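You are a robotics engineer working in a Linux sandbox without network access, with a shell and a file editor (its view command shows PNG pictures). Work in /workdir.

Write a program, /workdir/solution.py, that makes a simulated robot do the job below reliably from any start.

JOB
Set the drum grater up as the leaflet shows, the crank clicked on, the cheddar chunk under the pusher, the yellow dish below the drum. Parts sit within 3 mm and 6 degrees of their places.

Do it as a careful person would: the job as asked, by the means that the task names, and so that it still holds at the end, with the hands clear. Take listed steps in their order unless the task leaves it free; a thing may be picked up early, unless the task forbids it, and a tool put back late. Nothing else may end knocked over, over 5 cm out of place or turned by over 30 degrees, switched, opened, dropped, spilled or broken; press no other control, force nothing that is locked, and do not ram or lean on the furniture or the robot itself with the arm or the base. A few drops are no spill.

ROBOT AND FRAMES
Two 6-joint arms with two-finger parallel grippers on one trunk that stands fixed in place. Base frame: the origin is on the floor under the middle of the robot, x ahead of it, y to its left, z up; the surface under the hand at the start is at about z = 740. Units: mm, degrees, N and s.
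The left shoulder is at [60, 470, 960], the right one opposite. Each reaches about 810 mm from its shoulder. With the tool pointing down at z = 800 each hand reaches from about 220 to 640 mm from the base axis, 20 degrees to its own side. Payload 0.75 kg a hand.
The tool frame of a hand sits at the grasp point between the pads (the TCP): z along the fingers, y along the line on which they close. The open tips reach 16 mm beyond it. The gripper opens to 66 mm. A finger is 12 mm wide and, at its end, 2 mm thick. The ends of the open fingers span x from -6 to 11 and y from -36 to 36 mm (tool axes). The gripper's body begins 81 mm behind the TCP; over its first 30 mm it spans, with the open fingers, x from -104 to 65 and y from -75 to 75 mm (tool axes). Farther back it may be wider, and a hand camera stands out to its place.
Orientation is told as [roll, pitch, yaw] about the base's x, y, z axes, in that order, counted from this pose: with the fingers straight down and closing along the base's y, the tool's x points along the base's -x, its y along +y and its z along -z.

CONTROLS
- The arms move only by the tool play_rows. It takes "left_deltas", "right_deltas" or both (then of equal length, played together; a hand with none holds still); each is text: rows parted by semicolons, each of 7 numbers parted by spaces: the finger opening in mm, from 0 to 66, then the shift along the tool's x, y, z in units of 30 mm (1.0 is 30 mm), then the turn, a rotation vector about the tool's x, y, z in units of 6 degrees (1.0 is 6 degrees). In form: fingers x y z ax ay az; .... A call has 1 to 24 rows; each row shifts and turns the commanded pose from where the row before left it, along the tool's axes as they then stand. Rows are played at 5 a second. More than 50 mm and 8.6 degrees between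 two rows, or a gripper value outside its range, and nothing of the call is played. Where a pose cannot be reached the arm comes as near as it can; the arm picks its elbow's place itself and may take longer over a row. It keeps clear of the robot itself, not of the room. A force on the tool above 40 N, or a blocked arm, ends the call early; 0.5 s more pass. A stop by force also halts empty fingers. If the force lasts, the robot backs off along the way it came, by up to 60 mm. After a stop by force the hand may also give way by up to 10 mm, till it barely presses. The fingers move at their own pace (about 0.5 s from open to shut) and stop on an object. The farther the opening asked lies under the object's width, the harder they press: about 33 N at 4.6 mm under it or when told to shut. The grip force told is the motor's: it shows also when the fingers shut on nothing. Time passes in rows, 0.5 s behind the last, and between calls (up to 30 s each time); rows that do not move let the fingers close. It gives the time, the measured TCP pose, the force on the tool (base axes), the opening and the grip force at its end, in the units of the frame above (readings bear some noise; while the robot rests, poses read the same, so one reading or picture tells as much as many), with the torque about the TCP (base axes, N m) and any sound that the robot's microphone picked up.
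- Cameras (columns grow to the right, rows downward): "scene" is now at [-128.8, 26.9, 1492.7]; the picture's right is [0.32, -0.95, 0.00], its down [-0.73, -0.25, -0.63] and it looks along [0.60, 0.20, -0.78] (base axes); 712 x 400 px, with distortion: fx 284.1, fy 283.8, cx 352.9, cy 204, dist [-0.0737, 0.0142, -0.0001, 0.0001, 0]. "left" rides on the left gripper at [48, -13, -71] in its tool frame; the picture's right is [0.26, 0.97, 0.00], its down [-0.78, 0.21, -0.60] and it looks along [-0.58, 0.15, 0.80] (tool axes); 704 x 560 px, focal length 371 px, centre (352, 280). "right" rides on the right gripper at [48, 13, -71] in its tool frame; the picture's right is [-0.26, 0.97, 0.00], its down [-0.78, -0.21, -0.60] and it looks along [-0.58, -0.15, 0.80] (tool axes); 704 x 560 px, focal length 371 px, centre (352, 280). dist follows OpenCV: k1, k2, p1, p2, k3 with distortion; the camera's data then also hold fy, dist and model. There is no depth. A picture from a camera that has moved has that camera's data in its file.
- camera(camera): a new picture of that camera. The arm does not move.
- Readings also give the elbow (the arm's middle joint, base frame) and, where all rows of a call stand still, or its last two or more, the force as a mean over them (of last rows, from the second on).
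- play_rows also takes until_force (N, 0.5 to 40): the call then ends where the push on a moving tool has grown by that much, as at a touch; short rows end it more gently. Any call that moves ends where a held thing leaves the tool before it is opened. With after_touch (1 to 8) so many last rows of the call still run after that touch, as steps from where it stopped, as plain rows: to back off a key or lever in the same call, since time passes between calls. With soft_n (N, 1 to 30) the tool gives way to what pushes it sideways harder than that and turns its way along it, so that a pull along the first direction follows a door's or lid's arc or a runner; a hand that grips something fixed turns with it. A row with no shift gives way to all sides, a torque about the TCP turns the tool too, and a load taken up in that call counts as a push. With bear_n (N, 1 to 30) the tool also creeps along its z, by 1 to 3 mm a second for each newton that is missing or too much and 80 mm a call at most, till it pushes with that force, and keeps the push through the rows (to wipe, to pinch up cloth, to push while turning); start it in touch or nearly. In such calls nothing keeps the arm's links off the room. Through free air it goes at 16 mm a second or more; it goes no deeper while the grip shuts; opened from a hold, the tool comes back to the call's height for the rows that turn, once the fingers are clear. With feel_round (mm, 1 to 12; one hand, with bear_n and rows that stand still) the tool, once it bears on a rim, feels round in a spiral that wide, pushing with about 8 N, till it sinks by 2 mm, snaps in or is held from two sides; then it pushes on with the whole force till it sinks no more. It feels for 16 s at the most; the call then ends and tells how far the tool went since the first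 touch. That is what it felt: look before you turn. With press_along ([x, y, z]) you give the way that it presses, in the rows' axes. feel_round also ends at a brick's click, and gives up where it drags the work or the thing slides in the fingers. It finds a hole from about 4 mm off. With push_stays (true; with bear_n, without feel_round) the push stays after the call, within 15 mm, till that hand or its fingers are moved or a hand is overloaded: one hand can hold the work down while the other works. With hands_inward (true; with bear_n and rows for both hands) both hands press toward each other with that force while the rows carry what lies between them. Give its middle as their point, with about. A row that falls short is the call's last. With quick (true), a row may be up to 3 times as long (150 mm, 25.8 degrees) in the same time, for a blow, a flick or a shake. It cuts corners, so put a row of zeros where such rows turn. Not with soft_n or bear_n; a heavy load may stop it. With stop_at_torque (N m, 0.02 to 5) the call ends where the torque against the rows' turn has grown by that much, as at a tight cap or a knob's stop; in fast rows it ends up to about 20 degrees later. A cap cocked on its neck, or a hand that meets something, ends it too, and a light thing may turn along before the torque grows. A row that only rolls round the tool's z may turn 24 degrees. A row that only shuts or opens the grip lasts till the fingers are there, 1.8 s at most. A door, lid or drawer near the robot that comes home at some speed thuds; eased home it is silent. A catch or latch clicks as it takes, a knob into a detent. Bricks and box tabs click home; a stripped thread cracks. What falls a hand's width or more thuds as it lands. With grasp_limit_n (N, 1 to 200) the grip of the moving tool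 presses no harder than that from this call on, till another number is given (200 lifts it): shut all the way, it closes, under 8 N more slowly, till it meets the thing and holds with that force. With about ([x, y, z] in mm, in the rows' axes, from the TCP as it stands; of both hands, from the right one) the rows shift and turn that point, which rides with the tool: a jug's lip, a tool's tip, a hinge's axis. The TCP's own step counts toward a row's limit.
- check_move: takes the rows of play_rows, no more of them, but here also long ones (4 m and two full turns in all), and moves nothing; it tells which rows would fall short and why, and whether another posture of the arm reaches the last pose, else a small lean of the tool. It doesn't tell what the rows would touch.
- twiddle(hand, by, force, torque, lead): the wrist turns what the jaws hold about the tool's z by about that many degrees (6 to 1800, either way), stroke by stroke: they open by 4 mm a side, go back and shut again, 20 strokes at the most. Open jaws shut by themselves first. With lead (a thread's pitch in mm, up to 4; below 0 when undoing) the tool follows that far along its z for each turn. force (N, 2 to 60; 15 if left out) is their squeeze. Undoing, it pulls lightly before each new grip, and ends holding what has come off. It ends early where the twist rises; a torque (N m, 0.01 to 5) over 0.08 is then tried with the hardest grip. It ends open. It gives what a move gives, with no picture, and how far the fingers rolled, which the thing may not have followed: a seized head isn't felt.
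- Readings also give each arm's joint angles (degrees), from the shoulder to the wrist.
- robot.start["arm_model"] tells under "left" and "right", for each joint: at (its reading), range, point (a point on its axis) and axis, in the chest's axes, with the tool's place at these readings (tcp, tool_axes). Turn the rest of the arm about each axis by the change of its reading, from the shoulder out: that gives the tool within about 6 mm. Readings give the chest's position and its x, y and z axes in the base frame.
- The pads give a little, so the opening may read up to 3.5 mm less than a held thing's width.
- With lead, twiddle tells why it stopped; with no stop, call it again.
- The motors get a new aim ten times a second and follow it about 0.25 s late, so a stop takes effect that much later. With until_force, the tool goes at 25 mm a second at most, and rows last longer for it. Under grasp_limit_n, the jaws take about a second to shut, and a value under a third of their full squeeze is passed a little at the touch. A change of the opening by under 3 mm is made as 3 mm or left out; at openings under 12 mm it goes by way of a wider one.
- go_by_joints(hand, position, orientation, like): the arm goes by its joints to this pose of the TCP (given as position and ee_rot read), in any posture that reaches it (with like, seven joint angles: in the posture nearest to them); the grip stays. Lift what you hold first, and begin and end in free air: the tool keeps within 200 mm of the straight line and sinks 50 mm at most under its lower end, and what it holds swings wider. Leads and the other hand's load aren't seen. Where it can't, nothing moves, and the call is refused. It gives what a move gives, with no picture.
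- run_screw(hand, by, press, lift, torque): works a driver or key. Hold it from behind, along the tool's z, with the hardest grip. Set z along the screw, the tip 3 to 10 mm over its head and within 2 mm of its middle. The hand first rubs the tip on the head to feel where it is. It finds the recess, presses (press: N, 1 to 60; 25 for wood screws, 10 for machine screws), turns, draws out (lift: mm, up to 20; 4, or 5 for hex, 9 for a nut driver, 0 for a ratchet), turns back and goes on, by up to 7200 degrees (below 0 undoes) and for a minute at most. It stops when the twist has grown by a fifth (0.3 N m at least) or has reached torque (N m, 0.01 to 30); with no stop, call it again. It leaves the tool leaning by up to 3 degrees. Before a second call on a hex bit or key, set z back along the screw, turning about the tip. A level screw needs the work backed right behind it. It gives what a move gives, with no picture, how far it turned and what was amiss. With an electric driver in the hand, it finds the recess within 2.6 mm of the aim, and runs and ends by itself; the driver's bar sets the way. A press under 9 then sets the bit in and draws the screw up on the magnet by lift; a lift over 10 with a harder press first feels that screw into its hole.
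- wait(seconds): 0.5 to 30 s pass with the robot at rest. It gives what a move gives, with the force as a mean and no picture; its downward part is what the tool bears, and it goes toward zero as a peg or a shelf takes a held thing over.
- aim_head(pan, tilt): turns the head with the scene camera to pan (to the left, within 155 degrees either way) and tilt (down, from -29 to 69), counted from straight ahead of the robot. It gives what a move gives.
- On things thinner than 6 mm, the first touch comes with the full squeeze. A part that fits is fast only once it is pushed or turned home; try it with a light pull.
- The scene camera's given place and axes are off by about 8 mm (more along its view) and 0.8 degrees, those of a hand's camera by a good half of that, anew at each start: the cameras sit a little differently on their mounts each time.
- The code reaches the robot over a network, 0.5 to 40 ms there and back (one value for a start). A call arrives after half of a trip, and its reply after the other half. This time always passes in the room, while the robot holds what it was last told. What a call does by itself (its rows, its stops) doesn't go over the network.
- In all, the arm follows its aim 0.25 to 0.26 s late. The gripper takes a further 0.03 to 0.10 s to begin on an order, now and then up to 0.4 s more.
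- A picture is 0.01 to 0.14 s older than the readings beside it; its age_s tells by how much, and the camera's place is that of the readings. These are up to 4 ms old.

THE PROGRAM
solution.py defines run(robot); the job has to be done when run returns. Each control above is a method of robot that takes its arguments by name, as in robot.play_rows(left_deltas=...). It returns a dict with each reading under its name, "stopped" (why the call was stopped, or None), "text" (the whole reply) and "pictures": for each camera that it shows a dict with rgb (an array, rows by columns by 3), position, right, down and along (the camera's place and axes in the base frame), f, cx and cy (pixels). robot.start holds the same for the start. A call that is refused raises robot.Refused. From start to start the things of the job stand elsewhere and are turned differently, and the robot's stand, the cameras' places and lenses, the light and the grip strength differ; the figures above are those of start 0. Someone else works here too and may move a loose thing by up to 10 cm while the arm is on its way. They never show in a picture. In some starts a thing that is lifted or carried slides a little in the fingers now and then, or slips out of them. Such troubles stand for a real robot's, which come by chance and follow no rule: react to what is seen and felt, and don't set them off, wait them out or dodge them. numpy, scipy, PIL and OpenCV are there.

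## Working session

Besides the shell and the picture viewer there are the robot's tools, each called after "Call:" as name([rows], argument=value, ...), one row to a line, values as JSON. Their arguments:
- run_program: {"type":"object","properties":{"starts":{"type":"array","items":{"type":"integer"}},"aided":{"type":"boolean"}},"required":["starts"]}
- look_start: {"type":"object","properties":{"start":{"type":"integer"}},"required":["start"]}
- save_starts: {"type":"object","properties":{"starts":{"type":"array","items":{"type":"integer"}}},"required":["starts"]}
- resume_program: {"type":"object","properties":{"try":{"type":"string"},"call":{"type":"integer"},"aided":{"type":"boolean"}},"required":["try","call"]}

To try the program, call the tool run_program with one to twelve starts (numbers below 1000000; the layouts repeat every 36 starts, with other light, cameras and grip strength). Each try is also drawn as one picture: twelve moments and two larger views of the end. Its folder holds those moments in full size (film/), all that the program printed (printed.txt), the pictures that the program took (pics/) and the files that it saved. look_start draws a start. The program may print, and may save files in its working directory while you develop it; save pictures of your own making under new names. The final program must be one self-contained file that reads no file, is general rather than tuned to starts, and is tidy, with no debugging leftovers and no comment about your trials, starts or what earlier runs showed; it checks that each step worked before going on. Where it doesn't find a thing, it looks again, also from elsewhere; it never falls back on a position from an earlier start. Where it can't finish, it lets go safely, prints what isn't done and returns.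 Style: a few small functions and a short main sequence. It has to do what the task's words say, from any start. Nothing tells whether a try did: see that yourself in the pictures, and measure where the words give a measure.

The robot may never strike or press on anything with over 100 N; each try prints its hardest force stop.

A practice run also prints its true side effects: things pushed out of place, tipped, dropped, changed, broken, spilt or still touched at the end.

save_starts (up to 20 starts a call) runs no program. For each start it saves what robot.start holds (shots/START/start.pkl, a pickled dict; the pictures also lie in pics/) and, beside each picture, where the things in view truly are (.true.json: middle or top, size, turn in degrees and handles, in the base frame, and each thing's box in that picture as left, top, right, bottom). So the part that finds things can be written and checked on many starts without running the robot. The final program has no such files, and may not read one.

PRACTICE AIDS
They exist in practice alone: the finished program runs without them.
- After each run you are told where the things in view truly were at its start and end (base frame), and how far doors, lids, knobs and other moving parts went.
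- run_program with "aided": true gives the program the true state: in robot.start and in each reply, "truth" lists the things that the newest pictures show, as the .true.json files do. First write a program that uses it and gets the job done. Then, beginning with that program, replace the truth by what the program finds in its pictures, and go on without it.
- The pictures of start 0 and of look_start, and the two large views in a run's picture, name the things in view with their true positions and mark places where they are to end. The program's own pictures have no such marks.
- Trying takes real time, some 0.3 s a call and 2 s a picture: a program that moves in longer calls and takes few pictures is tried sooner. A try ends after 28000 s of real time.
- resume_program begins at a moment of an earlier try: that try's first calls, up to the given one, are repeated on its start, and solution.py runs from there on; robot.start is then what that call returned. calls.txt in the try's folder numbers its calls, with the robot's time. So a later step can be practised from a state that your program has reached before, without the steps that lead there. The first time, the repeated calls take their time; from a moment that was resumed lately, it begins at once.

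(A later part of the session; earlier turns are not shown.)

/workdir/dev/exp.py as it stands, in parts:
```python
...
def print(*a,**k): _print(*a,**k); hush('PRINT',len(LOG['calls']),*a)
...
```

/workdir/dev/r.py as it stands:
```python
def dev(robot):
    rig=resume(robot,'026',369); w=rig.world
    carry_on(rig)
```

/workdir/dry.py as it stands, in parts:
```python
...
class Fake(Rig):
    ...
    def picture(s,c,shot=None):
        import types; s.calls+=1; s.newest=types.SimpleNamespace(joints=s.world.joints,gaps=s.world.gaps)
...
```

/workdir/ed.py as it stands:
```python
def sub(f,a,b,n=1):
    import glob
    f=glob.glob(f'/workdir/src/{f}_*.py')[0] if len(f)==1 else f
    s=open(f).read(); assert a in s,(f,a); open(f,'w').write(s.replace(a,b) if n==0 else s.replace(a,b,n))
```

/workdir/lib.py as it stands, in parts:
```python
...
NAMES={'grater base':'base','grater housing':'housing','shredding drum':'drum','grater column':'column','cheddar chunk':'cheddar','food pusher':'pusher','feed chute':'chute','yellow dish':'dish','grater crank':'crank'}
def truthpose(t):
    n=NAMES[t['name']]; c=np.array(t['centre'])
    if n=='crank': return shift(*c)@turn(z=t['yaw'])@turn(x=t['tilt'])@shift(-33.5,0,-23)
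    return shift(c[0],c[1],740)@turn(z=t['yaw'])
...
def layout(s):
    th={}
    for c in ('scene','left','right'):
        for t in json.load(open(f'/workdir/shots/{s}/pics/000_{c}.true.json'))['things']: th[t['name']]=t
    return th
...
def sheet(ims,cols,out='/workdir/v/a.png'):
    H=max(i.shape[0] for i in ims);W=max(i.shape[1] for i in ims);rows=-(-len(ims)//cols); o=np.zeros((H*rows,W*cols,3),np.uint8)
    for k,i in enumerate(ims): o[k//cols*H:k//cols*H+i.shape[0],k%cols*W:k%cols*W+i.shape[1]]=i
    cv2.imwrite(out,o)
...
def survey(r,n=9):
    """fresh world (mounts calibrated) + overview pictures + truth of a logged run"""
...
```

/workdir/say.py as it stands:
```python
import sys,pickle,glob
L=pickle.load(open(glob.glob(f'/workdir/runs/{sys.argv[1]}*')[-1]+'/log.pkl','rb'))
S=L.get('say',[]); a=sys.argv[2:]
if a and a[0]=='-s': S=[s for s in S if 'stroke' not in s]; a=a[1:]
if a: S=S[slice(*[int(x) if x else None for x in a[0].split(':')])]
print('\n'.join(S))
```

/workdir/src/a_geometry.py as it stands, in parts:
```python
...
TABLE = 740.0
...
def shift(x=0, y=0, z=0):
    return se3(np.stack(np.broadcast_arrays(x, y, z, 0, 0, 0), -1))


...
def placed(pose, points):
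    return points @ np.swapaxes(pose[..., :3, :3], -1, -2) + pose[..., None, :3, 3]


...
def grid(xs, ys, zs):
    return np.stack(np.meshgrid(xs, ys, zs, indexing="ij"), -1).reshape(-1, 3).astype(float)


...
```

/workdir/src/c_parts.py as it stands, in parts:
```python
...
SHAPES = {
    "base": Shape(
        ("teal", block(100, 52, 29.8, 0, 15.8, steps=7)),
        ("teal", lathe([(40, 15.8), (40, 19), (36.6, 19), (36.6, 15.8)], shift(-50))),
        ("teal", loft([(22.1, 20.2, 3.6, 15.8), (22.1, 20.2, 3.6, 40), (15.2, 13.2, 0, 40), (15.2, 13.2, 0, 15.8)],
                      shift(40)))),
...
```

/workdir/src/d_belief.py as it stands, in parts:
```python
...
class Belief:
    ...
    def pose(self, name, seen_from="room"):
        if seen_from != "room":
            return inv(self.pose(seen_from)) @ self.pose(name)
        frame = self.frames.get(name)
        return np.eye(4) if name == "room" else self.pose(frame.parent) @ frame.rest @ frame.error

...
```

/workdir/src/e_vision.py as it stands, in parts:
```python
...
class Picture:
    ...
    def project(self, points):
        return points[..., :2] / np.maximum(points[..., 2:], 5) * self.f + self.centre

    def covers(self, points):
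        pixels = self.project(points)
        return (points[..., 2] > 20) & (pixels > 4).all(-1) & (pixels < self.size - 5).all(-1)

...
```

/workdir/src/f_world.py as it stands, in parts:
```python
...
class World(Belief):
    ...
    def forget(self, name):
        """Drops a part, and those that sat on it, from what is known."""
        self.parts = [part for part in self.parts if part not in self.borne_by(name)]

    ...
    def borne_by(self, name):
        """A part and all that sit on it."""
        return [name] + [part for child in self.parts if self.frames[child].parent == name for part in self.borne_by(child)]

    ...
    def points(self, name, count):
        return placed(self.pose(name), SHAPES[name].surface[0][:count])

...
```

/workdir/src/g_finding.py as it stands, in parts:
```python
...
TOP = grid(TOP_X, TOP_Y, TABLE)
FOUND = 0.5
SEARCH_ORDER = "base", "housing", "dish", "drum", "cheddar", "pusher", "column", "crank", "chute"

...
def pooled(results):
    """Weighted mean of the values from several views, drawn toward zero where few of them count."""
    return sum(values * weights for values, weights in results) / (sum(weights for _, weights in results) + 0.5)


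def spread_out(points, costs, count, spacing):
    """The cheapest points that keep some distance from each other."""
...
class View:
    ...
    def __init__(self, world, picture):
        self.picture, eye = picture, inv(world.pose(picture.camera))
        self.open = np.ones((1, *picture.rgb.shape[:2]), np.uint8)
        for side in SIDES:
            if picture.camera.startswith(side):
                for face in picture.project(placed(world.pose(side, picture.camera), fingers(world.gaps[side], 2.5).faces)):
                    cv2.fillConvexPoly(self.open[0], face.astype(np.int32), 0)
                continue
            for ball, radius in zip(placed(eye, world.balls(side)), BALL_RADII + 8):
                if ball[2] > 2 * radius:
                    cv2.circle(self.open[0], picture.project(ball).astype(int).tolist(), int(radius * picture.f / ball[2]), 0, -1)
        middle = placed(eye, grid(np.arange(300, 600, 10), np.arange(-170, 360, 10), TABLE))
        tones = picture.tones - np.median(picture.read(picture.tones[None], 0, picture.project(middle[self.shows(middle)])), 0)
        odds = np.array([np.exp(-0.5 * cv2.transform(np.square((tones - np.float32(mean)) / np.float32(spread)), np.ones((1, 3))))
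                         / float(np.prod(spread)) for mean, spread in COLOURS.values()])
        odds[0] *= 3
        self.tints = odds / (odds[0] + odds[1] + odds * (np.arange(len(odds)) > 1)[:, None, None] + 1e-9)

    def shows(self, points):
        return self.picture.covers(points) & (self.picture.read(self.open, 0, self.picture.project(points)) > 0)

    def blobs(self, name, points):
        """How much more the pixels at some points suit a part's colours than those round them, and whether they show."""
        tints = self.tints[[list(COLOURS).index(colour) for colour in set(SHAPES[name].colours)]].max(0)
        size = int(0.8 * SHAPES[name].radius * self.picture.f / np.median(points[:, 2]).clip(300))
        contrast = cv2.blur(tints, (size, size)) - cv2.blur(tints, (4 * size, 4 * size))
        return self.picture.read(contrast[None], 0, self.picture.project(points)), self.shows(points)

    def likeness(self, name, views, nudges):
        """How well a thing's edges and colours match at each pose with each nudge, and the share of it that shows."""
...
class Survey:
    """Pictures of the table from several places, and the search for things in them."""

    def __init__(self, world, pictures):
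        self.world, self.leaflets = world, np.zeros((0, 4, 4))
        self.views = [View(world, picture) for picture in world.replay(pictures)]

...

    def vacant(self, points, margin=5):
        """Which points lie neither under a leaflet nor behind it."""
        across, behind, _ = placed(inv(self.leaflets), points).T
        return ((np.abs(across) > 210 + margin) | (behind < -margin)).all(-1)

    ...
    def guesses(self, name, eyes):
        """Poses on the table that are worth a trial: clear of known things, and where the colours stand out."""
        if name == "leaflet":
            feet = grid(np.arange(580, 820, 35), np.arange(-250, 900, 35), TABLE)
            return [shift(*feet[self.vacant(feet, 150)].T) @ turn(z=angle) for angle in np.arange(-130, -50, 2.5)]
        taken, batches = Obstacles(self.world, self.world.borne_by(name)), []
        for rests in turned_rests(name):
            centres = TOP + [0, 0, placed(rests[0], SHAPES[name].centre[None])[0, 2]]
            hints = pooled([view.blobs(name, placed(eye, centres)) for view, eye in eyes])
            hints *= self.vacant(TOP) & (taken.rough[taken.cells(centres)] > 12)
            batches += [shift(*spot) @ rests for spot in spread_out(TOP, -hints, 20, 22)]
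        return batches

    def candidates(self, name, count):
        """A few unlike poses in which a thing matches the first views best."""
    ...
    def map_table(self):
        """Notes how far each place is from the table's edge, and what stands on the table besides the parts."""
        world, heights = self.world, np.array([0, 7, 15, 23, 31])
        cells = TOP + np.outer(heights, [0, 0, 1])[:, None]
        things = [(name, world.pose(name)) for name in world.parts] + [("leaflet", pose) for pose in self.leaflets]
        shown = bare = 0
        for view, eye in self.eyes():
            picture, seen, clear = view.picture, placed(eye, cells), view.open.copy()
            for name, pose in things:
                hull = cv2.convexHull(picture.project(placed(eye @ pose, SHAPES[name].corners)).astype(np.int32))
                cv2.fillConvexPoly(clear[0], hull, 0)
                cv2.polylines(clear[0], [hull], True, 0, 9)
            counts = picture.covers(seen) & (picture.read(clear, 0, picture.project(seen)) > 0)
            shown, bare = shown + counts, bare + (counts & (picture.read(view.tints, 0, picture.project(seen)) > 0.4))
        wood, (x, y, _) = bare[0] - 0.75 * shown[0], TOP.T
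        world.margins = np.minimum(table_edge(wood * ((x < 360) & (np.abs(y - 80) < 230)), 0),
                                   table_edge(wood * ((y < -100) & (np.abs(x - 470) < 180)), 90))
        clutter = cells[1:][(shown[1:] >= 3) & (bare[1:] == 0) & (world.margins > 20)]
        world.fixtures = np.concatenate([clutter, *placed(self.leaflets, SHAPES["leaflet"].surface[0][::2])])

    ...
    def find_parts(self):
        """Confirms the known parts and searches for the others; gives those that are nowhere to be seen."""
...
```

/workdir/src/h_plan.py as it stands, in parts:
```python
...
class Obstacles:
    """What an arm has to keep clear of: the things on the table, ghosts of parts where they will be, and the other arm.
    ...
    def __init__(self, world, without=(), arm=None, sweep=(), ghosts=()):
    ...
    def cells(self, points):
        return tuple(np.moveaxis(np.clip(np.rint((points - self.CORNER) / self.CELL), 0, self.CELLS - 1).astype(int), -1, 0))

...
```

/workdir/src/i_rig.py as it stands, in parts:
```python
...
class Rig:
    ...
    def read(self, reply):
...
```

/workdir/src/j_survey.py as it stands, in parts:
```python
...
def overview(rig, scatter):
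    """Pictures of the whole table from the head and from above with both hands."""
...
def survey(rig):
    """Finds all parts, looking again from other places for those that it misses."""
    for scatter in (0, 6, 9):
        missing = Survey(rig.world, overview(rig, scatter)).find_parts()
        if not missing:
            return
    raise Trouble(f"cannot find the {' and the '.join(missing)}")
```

```bash
cd /workdir && cat > t.py <<'E'
from lib import *
ims=[]
for r,name in (('029_start81','crank'),('029_start100','column')):
    w,pics,th,L=survey(r)
    S=Survey(w,pics); t=time.time(); print(r,'missing',S.find_parts(),time.time()-t)
    T=truthpose([t for n,t in th.items() if NAMES.get(n)==name][0]); B=truthpose(th['grater base']); T=w.pose('base')@inv(B)@T
    c=placed(T,SHAPES[name].centre[None])[0]; print('true',c.round(), 'vacant',S.vacant(c[None]))
    if name in w.parts: print('found',w.points(name,50).mean(0)); w.forget(name)
    eyes=S.eyes()
    print('shows',[bool(v.shows(placed(e,c[None]))[0]) for v,e in eyes])
    G=S.guesses(name,eyes); d=[norm(placed(b[:1],SHAPES[name].centre[None])[0,0]-c) for b in G]; k=int(np.argmin(d)); print('guess rank',k,k%20,'dist',d[k])
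    print('cands',[placed(p,SHAPES[name].centre[None])[0].round() for p in S.candidates(name,None)])
    print('likeness',[tuple(np.round([x.max() for x in v.likeness(name,e@T[None],grid(*[np.arange(-15,16,5)]*2,0)@e[:3,:3].T)],2)) for v,e in eyes])
    for v,e in eyes:
        p=v.picture.project(placed(e,c[None]))[0]; M=np.array([[2,0,90-2*p[0]],[0,2,90-2*p[1]]]); ims.append(cv2.warpAffine(v.picture.rgb[...,::-1].copy(),M,(180,180)))
sheet(ims,7)
E
python3 t.py
```

```text
029_start81 missing ['crank'] 15.50821828842163
true [ 677. -133.  752.] vacant [ True]
shows [True, True, True, True, False, False, True]
guess rank 19 19 dist 97.3203570108057
cands [array([ 785., -118.,  763.]), array([743., 198., 763.]), array([ 829., -164.,  752.]), array([785., -93., 763.]), array([ 818., -159.,  763.])]
likeness [(np.float64(1.04), np.float64(1.0)), (np.float64(1.02), np.float64(1.0)), (np.float64(1.1), np.float64(1.0)), (np.float64(1.11), np.float64(1.0)), (np.float64(0.91), np.float64(0.09)), (np.float64(1.04), np.float64(0.39)), (np.float64(1.08), np.float64(1.0))]
029_start100 missing ['column'] 12.287767887115479
true [444. 414. 778.] vacant [ True]
shows [True, True, False, True, True, True, True]
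guess rank 16 16 dist 121.35669616010374
cands [array([825., 386., 778.]), array([864., 381., 755.]), array([809., 386., 753.]), array([755., -11., 778.]), array([845., 381., 778.])]
likeness [(np.float64(0.81), np.float64(1.0)), (np.float64(0.71), np.float64(1.0)), (np.float64(0.0), np.float64(0.0)), (np.float64(0.96), np.float64(1.0)), (np.float64(0.49), np.float64(0.86)), (np.float64(0.83), np.float64(1.0)), (np.float64(0.55), np.float64(0.8))]
```

View /workdir/v/a.png

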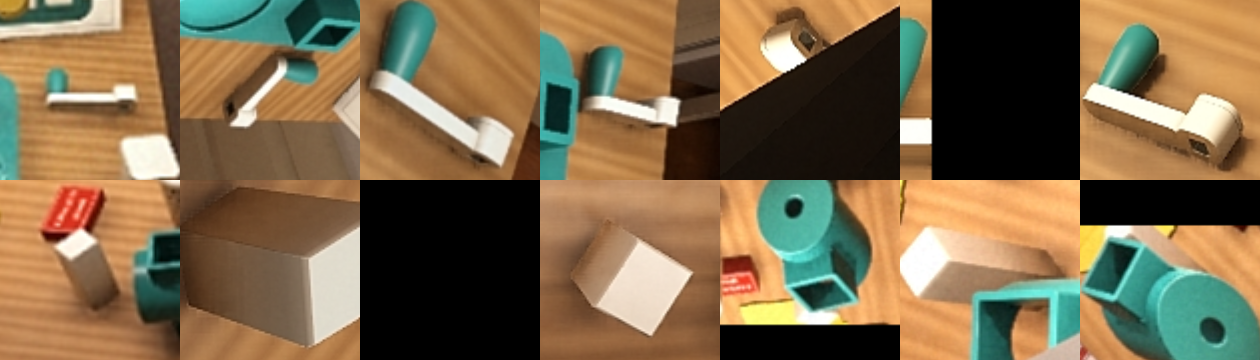

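```bash
cd /workdir && cat > t.py <<'E'
from lib import *
P=np.array([t['centre'][:2] for s in range(36) for n,t in layout(s).items() if n in NAMES and 'base' not in n])
d=cdist(P,[[60,470],[60,-470]]).min(1); print(np.sort(d)[-6:],np.sort(P[:,0])[-6:],np.sort(P[:,1])[[0,1,2,-3,-2,-1]],np.sort(d)[:4])
E
python3 t.py; cat > t.py <<'E'
from ed import sub
sub('g','''        middle = placed(eye, grid(np.arange(300, 600, 10), np.arange(-170, 360, 10), TABLE))
        tones = picture.tones - np.median(picture.read(picture.tones[None], 0, picture.project(middle[self.shows(middle)])), 0)
''','''        middle = placed(eye, grid(np.arange(340, 640, 10), np.arange(-170, 360, 10), TABLE))
        wood = picture.read(picture.tones[None], 0, picture.project(middle[self.shows(middle)]))
        tones = picture.tones - np.median(wood if len(wood) > 20 else picture.tones.reshape(-1, 3), 0)
''')
sub('g','''    def shows(self, points):
        return self.picture.covers(points) & (self.picture.read(self.open, 0, self.picture.project(points)) > 0)

    def blobs(self, name, points):
        """How much more the pixels at some points suit a part's colours than those round them, and whether they show."""
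''','''    def shows(self, points, things=()):
        """Which points fall on pixels that show neither the robot nor the things, all in the camera's frame."""
        clear = self.open.copy() if things else self.open
        for name, view in things:
            corners = placed(view, SHAPES[name].corners)
            if corners[:, 2].min() > 20:
                hull = cv2.convexHull(self.picture.project(corners).astype(np.int32))
                cv2.fillConvexPoly(clear[0], hull, 0)
                cv2.polylines(clear[0], [hull], True, 0, 9)
        return self.picture.covers(points) & (self.picture.read(clear, 0, self.picture.project(points)) > 0)

    def blobs(self, name, points):
        """How much more the pixels at some points suit a part's colours than those round them."""
''')
sub('g','''        return self.picture.read(contrast[None], 0, self.picture.project(points)), self.shows(points)
''','''        return self.picture.read(contrast[None], 0, self.picture.project(points))
''')
sub('g','''    def __init__(self, world, pictures):
        self.world, self.leaflets = world, np.zeros((0, 4, 4))
''','''    def __init__(self, world, pictures, spots):
        self.world, self.spots, self.leaflets = world, spots, np.zeros((0, 4, 4))
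''')
sub('g','''    def vacant(self, points, margin=5):''','''    def things(self, eye, but=()):
        """The known parts and the leaflets, each with its pose in a camera."""
        parts = [(name, eye @ self.world.pose(name)) for name in self.world.parts if name not in but]
        return parts + [("leaflet", eye @ pose) for pose in self.leaflets]

    def vacant(self, points, margin=5):''')
sub('g','''        taken, batches = Obstacles(self.world, self.world.borne_by(name)), []
''','''        own = self.world.borne_by(name)
        taken, batches = Obstacles(self.world, own), []
''')
sub('g','''            hints = pooled([view.blobs(name, placed(eye, centres)) for view, eye in eyes])
            hints *= self.vacant(TOP) & (taken.rough[taken.cells(centres)] > 12)
            batches += [shift(*spot) @ rests for spot in spread_out(TOP, -hints, 20, 22)]
''','''            hints = pooled([(view.blobs(name, seen := placed(eye, centres)), view.shows(seen, self.things(eye, own)))
                            for view, eye in eyes])
            hints *= IN_REACH & self.vacant(TOP) & (taken.rough[taken.cells(centres)] > 12)
            batches += [shift(*spot) @ rests for spot in spread_out(TOP, -hints, self.spots, 22)]
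''')
sub('g','''FOUND = 0.5
''','''IN_REACH = (TOP[:, 0] < 770) & (np.hypot(TOP[:, 0] - 60, np.abs(TOP[:, 1]) - 470) < 790)
FOUND = 0.5
''')
sub('g','''        things = [(name, world.pose(name)) for name in world.parts] + [("leaflet", pose) for pose in self.leaflets]
''','')
sub('g','''            picture, seen, clear = view.picture, placed(eye, cells), view.open.copy()
            for name, pose in things:
                hull = cv2.convexHull(picture.project(placed(eye @ pose, SHAPES[name].corners)).astype(np.int32))
                cv2.fillConvexPoly(clear[0], hull, 0)
                cv2.polylines(clear[0], [hull], True, 0, 9)
            counts = picture.covers(seen) & (picture.read(clear, 0, picture.project(seen)) > 0)
''','''            picture, seen = view.picture, placed(eye, cells)
            counts = view.shows(seen, self.things(eye))
''')
sub('j','Survey(rig.world, overview(rig, scatter))','Survey(rig.world, overview(rig, scatter), 20 + 5 * scatter)')
E
python3 t.py; cat > sv.py <<'E'
from lib import *
for r in sys.argv[1:]:
    w,pics,th,L=survey(r)
    S=Survey(w,pics,20); t=time.time(); miss=S.find_parts(); dt=time.time()-t
    B=w.pose('base')@inv(truthpose(th['grater base'])); err={}; rank={}
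    eyes=S.eyes()
    for n,t in th.items():
        if n in NAMES and n!='grater base':
            name=NAMES[n]; c=placed(B@truthpose(t),SHAPES[name].centre[None])[0]
            if name in w.parts: err[name[:3]]=round(float(norm(placed(w.pose(name),SHAPES[name].centre[None])[0]-c)))
            G=S.guesses(name,eyes); d=np.array([norm(placed(b[:1],SHAPES[name].centre[None])[0,0]-c) for b in G]); k=np.flatnonzero(d<22)%20; rank[name[:3]]=int(k.min()) if len(k) else -1
    print(r,'missing',miss,f'{dt:.0f}s','err',list(err.values()),'rank',rank,len(S.leaflets),flush=True)
E
export OMP_NUM_THREADS=1; (python3 sv.py 029_start81 029_start100 029_start76 029_start74 028_start72 028_start73 > d0.txt 2>&1 & python3 sv.py 010_start36 010_start37 010_start38 011_start51 011_start54 011_start59 028_start81 > d1.txt 2>&1; wait); cat d0.txt d1.txt
```

```text
[687.12 692.68 695.54 704.75 708.43 755.43] [634. 647. 653. 656. 669. 697.] [-304. -273. -273.  383.  408.  414.] [268.48 273.13 282.47 284.02]
029_start81 missing [] 18s err [1, 1, 1, 1, 1, 1, 2, 1] rank {'col': 0, 'hou': 1, 'dru': 0, 'che': 0, 'chu': 0, 'pus': 0, 'dis': 2, 'cra': -1} 2
029_start100 missing [] 17s err [2, 1, 1, 2, 1, 1, 1, 2] rank {'col': 1, 'hou': 0, 'dru': 0, 'che': 0, 'chu': 0, 'pus': 0, 'dis': 0, 'cra': 1} 2
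029_start76 missing [] 16s err [1, 2, 1, 1, 2, 1, 2, 2] rank {'col': 0, 'hou': 0, 'dru': 0, 'che': 0, 'chu': 0, 'pus': 0, 'dis': 0, 'cra': 0} 2
029_start74 missing [] 16s err [1, 1, 1, 2, 3, 3, 3, 2] rank {'col': 4, 'hou': 0, 'dru': 0, 'che': 0, 'chu': 0, 'pus': 3, 'dis': 1, 'cra': 2} 2
028_start72 missing [] 14s err [1, 2, 1, 2, 1, 2, 1, 1] rank {'col': 1, 'hou': 0, 'dru': 0, 'che': 0, 'chu': 0, 'pus': 3, 'dis': 0, 'cra': 2} 2
028_start73 missing [] 14s err [0, 1, 1, 1, 1, 1, 0, 2] rank {'col': 1, 'hou': 0, 'dru': 2, 'che': 0, 'chu': 0, 'pus': 0, 'dis': 0, 'cra': 8} 2
010_start36 missing [] 18s err [1, 1, 1, 2, 1, 2, 2, 1] rank {'col': 0, 'hou': 0, 'dru': 0, 'che': 0, 'chu': 1, 'pus': 3, 'dis': 0, 'cra': 2} 2
010_start37 missing [] 15s err [1, 1, 1, 1, 2, 0, 1, 2] rank {'col': 0, 'hou': 0, 'dru': 0, 'che': 0, 'chu': 0, 'pus': 0, 'dis': 1, 'cra': 4} 2
010_start38 missing [] 16s err [1, 0, 2, 1, 2, 2, 2, 1] rank {'col': 4, 'hou': 0, 'dru': 0, 'che': 0, 'chu': 0, 'pus': 2, 'dis': 0, 'cra': 3} 2
011_start51 missing [] 18s err [1, 1, 2, 1, 2, 2, 1, 1] rank {'col': 0, 'hou': 0, 'dru': 1, 'che': 0, 'chu': 0, 'pus': 0, 'dis': 0, 'cra': -1} 2
011_start54 missing [] 13s err [2, 0, 2, 1, 1, 0, 1, 0] rank {'col': 5, 'hou': 0, 'dru': 3, 'che': 0, 'chu': 0, 'pus': 2, 'dis': 1, 'cra': 2} 2
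011_start59 missing [] 14s err [1, 2, 2, 1, 1, 2, 2, 2] rank {'col': 0, 'hou': 0, 'dru': 0, 'che': 0, 'chu': 0, 'pus': 0, 'dis': 0, 'cra': 7} 2
028_start81 missing [] 16s err [1, 1, 1, 0, 1, 1, 1, 1] rank {'col': 1, 'hou': 0, 'dru': 0, 'che': 0, 'chu': 2, 'pus': 2, 'dis': 0, 'cra': -1} 2
```

```bash
cd /workdir && python3 say.py 029_start74 | cut -c1-170 | awk '/stroke/ && !p {next} /fetched crank/ {p=1} {print}' | head -62
```

```text
parts {'base': ('roo', 534, 134, 740), 'housing': ('roo', 548, 320, 740), 'dish': ('roo', 323, 350, 740), 'drum': ('roo', 384, 138, 740), 'crank': ('roo', 514, -46, 753),
[24 t=70] == survey
plan crank right 12 tilt 18 17 w 9.0 sk 0 at 39.5 8.9 4.5 to [ 589. -197.  752.]
 [35] hold crank True 7.8 q0.89 -1.5 -0.1 1.3 -0.1 -0.3 0.1
 [39] hold crank True 7.8 q0.88 -1.6 -0.1 1.6 0.1 -0.0 0.0
[44 t=127] == down
plan cheddar right 480 tilt 30 29 w 30 sk 0 at -0.9 0.0 40.6 to [ 470. -144.  740.]
 [54] hold cheddar True 29.6 q0.82 1.0 0.3 0.4 0.2 0.4 0.3
 [56] hold cheddar True 29.6 q0.85 0.9 0.3 0.3 0.2 0.7 0.2
[61 t=158] == down
guide base left 7 tilt 30 sk 0
[73] TEXT stopped in row 12 (left hand): the force on the tool passed its limit at 40 N (the readings are from after the stop); the commanded pose is now the measured one
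PRINT 73 Looking again: stopped in row 12 (left hand): the force on the tool passed its limit at 40 N (the readings are from after the stop); the commanded pose is now th
[74] TEXT None stops so far: 1, the hardest at 40 N
[75] TEXT None stops so far: 1, the hardest at 40 N
[76] TEXT None stops so far: 1, the hardest at 40 N
[77] TEXT None stops so far: 1, the hardest at 40 N
[80] TEXT None stops so far: 1, the hardest at 40 N
[82] TEXT None stops so far: 1, the hardest at 40 N
[86] TEXT None stops so far: 1, the hardest at 40 N
[89] TEXT None stops so far: 1, the hardest at 40 N
[90] TEXT None stops so far: 1, the hardest at 40 N
[92] TEXT None stops so far: 1, the hardest at 40 N
[96] TEXT None stops so far: 1, the hardest at 40 N
[99] TEXT None stops so far: 1, the hardest at 40 N
parts {'base': ('roo', 552, 112, 740), 'housing': ('roo', 512, 394, 740), 'dish': ('roo', 323, 350, 740), 'drum': ('roo', 384, 138, 740), 'crank': ('roo', 590, -196, 752)
[99 t=254] == survey
guide base left 7 tilt 44 sk 0
[100] TEXT None stops so far: 1, the hardest at 40 N
[102] TEXT None stops so far: 1, the hardest at 40 N
[104] TEXT None stops so far: 1, the hardest at 40 N
[105] TEXT None stops so far: 1, the hardest at 40 N
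[106] TEXT None stops so far: 1, the hardest at 40 N
[107] TEXT None stops so far: 1, the hardest at 40 N
[108] TEXT None stops so far: 1, the hardest at 40 N
[109] TEXT None stops so far: 1, the hardest at 40 N
[110] TEXT None stops so far: 1, the hardest at 40 N
[111] TEXT None stops so far: 1, the hardest at 40 N
[112] TEXT None stops so far: 1, the hardest at 40 N
[113] TEXT None stops so far: 1, the hardest at 40 N
dragged 53.4 -22.4 -0.2 0.1 0.0 7.7
[114 t=288] == dragged
plan column left 0 tilt 29 29 w 26 sk 0 at 4.6 0.0 59.0 to [552. 103. 756.]
[116] TEXT None stops so far: 1, the hardest at 40 N
[118] TEXT None stops so far: 1, the hardest at 40 N
[120] TEXT None stops so far: 1, the hardest at 40 N
[121] TEXT None stops so far: 1, the hardest at 40 N
[122] TEXT None stops so far: 1, the hardest at 40 N
[123] TEXT None stops so far: 1, the hardest at 40 N
[124] TEXT None stops so far: 1, the hardest at 40 N
[125] TEXT None stops so far: 1, the hardest at 40 N
 [126] hold column True 24.8 q0.72 -0.4 0.0 0.5 0.2 0.2 -0.1
[129] TEXT None stops so far: 1, the hardest at 40 N
 [130] hold column True 24.8 q0.83 -0.7 -0.0 0.8 0.3 0.3 -0.1
[130 t=322] == fetched column
[131] TEXT None stops so far: 1, the hardest at 40 N
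[133] TEXT None stops so far: 1, the hardest at 40 N
 [135] lined 1.9 -1.8 33.8 -0.9 -0.9 -0.1 sd 0.5 0.9 0.3 0.8 0.4 0.4
[136] TEXT None stops so far: 1, the hardest at 40 N
[137] TEXT None stops so far: 1, the hardest at 40 N
[138] TEXT None stops so far: 1, the hardest at 40 N
[139] TEXT None stops so far: 1, the hardest at 40 N
```

```bash
cd /workdir && ls && wc -l src/*.py && cat dev/exp.py dev/main.py build.sh res.sh
```

```text
D.pkl
OB.pkl
W.pkl
__pycache__
ba.py
build.sh
d0.txt
d1.txt
dev
devarm.py
devlib.py
devmesh.py
devmodels.py
dry.py
drydbg.py
ed.py
fing.py
fitdev.py
fr.py
kin.py
lib.py
mkworlds.py
old
ov.py
par.json
pics
res.sh
runs
say.py
shots
show.py
solution.py
src
start0
stuck_plan_transfer.pkl
sv.pkl
sv.py
t.py
t2.py
tab.py
up.py
v
   154 src/a_geometry.py
    97 src/b_shapes.py
   150 src/c_parts.py
    93 src/d_belief.py
   151 src/e_vision.py
   226 src/f_world.py
   247 src/g_finding.py
   284 src/h_plan.py
   109 src/i_rig.py
    43 src/j_survey.py
   249 src/k_skills.py
   126 src/l_site.py
   161 src/m_steps.py
    32 src/z_main.py
  2122 total
def f1(a): return ' '.join(f'{x:.1f}' for x in np.ravel(a))
def trace(owner,name,after):
    f=owner[name] if isinstance(owner,dict) else getattr(owner,name)
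    def g(*a,**k):
        r=f(*a,**k); after(r,*a,**k); return r
    if isinstance(owner,dict): owner[name]=g
    else: setattr(owner,name,g)
def hush(*a): LOG.setdefault('say',[]).append(' '.join(map(str,a)))
_print=print
def print(*a,**k): _print(*a,**k); hush('PRINT',len(LOG['calls']),*a)
say=print
G=globals()
def tiltof(M): return int(np.degrees(np.arccos(np.clip(-M[2,2],-1,1))))
def planned(T,w,n,*a,**k): hush('plan',n,T.side,T.index,'tilt',tiltof(w.pose(n)@T.grasp.pose),tiltof(T.pose@T.grasp.pose),'w',T.grasp.width,'sk',T.grasp.skew,'at',f1(T.grasp.pose[:3,3]),'to',T.pose[:3,3].round())
for n in ('plan_transfer','plan_aside'): trace(G,n,planned)
trace(G,'plan_guide',lambda T,w,n,*a,**k: hush('guide',n,T.side,T.index,'tilt',tiltof(T.pose@T.grasp.pose),'sk',T.grasp.skew))
def held(r,rig,h):
    n=rig.world.held_by(h); hush(f' [{rig.robot.n}] hold',n,r,f'{rig.world.gaps[h]:.1f} q{LOG["tracks"][-1][2] or 0:.2f}',f1(log6(inv(PADS)@rig.world.pose(n,h)@rig.grasps[h].pose@PADS)))
trace(G,'check_hold',held)
def seatoff(f): return f1(log6(inv(f.seat.pose)@f.rig.world.pose(f.name,f.seat.host)))
trace(Fitting,'stroke',lambda r,f,end,force: hush(f'  [{f.rig.robot.n}] stroke {end:.1f} F{force}:',seatoff(f),'|',f1(f.rig.reply[f.side+'_force'])))
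trace(Fitting,'line_up',lambda r,f: hush(f' [{f.rig.robot.n}] lined',seatoff(f),'sd',f1(np.sqrt(np.diag(f.rig.world.relative(f.name,f.seat.host)[2])))))
trace(Fitting,'draw_out',lambda r,f: hush(f' [{f.rig.robot.n}] DRAWN OUT',f.name))
def seated(r,rig,n,h): hush(f' [{rig.robot.n}] seated',n,f1(log6(inv(rig.world.nearest_seat(n).pose)@rig.world.pose(n,SEATS[n].host)))); mark(rig,n)
trace(G,'check_seat',seated)
trace(G,'survey',lambda r,rig: (hush('parts',{n:(rig.world.frames[n].parent[:3],*rig.world.pose(n)[:3,3].round().astype(int).tolist()) for n in rig.world.parts}),mark(rig,'survey')))
trace(G,'put_down',lambda r,rig,*a: mark(rig,'down'))
trace(G,'fetch',lambda r,rig,n,*a: mark(rig,'fetched '+n))
trace(G,'drag',lambda r,rig,way: (hush('dragged',f1(log6(inv(way[-1])@rig.world.pose('base')))),mark(rig,'dragged')))
trace(G,'turn_crank',lambda r,rig: (hush('turned',crank_angle(rig.world)),mark(rig,'turned')))
trace(World,'best_turn',lambda r,w,n,p: hush('  turn',n,f'lead {r:.0f}'))
_play=Rig.play
def play(self,rows,**o):
    try: _play(self,rows,**o)
    finally:
        extra=[l for l in self.reply['text'].split('\n') if not l.startswith(('t:','left_','right_','chest','head','left joints','right joints'))]
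        if extra or self.reply['stopped']: hush(f'[{self.robot.n}] TEXT',self.reply['stopped'],'|'.join(extra)[:300])
Rig.play=play
def carry_on(rig):
    try: empty_hands(rig); assemble(rig)
    except Trouble as e: print('first:',e)
    if not set_up_grater(rig): give_up(rig)
def dev(robot): main_run(robot)
#!/bin/bash
cd /workdir
if [ -z "$1" ]; then cat src/[a-z]_*.py > solution.py; else cat src/[a-z]_*.py dev/common.py dev/exp.py dev/$1.py > solution.py; fi
python3 -m py_compile solution.py && wc -l solution.py
#!/bin/bash
# res.sh RUN N [code]
cd /workdir
echo "def dev(robot):
    rig=resume(robot,'$1',$2); w=rig.world
    ${3:-carry_on(rig)}" > dev/r.py; ./build.sh r
```

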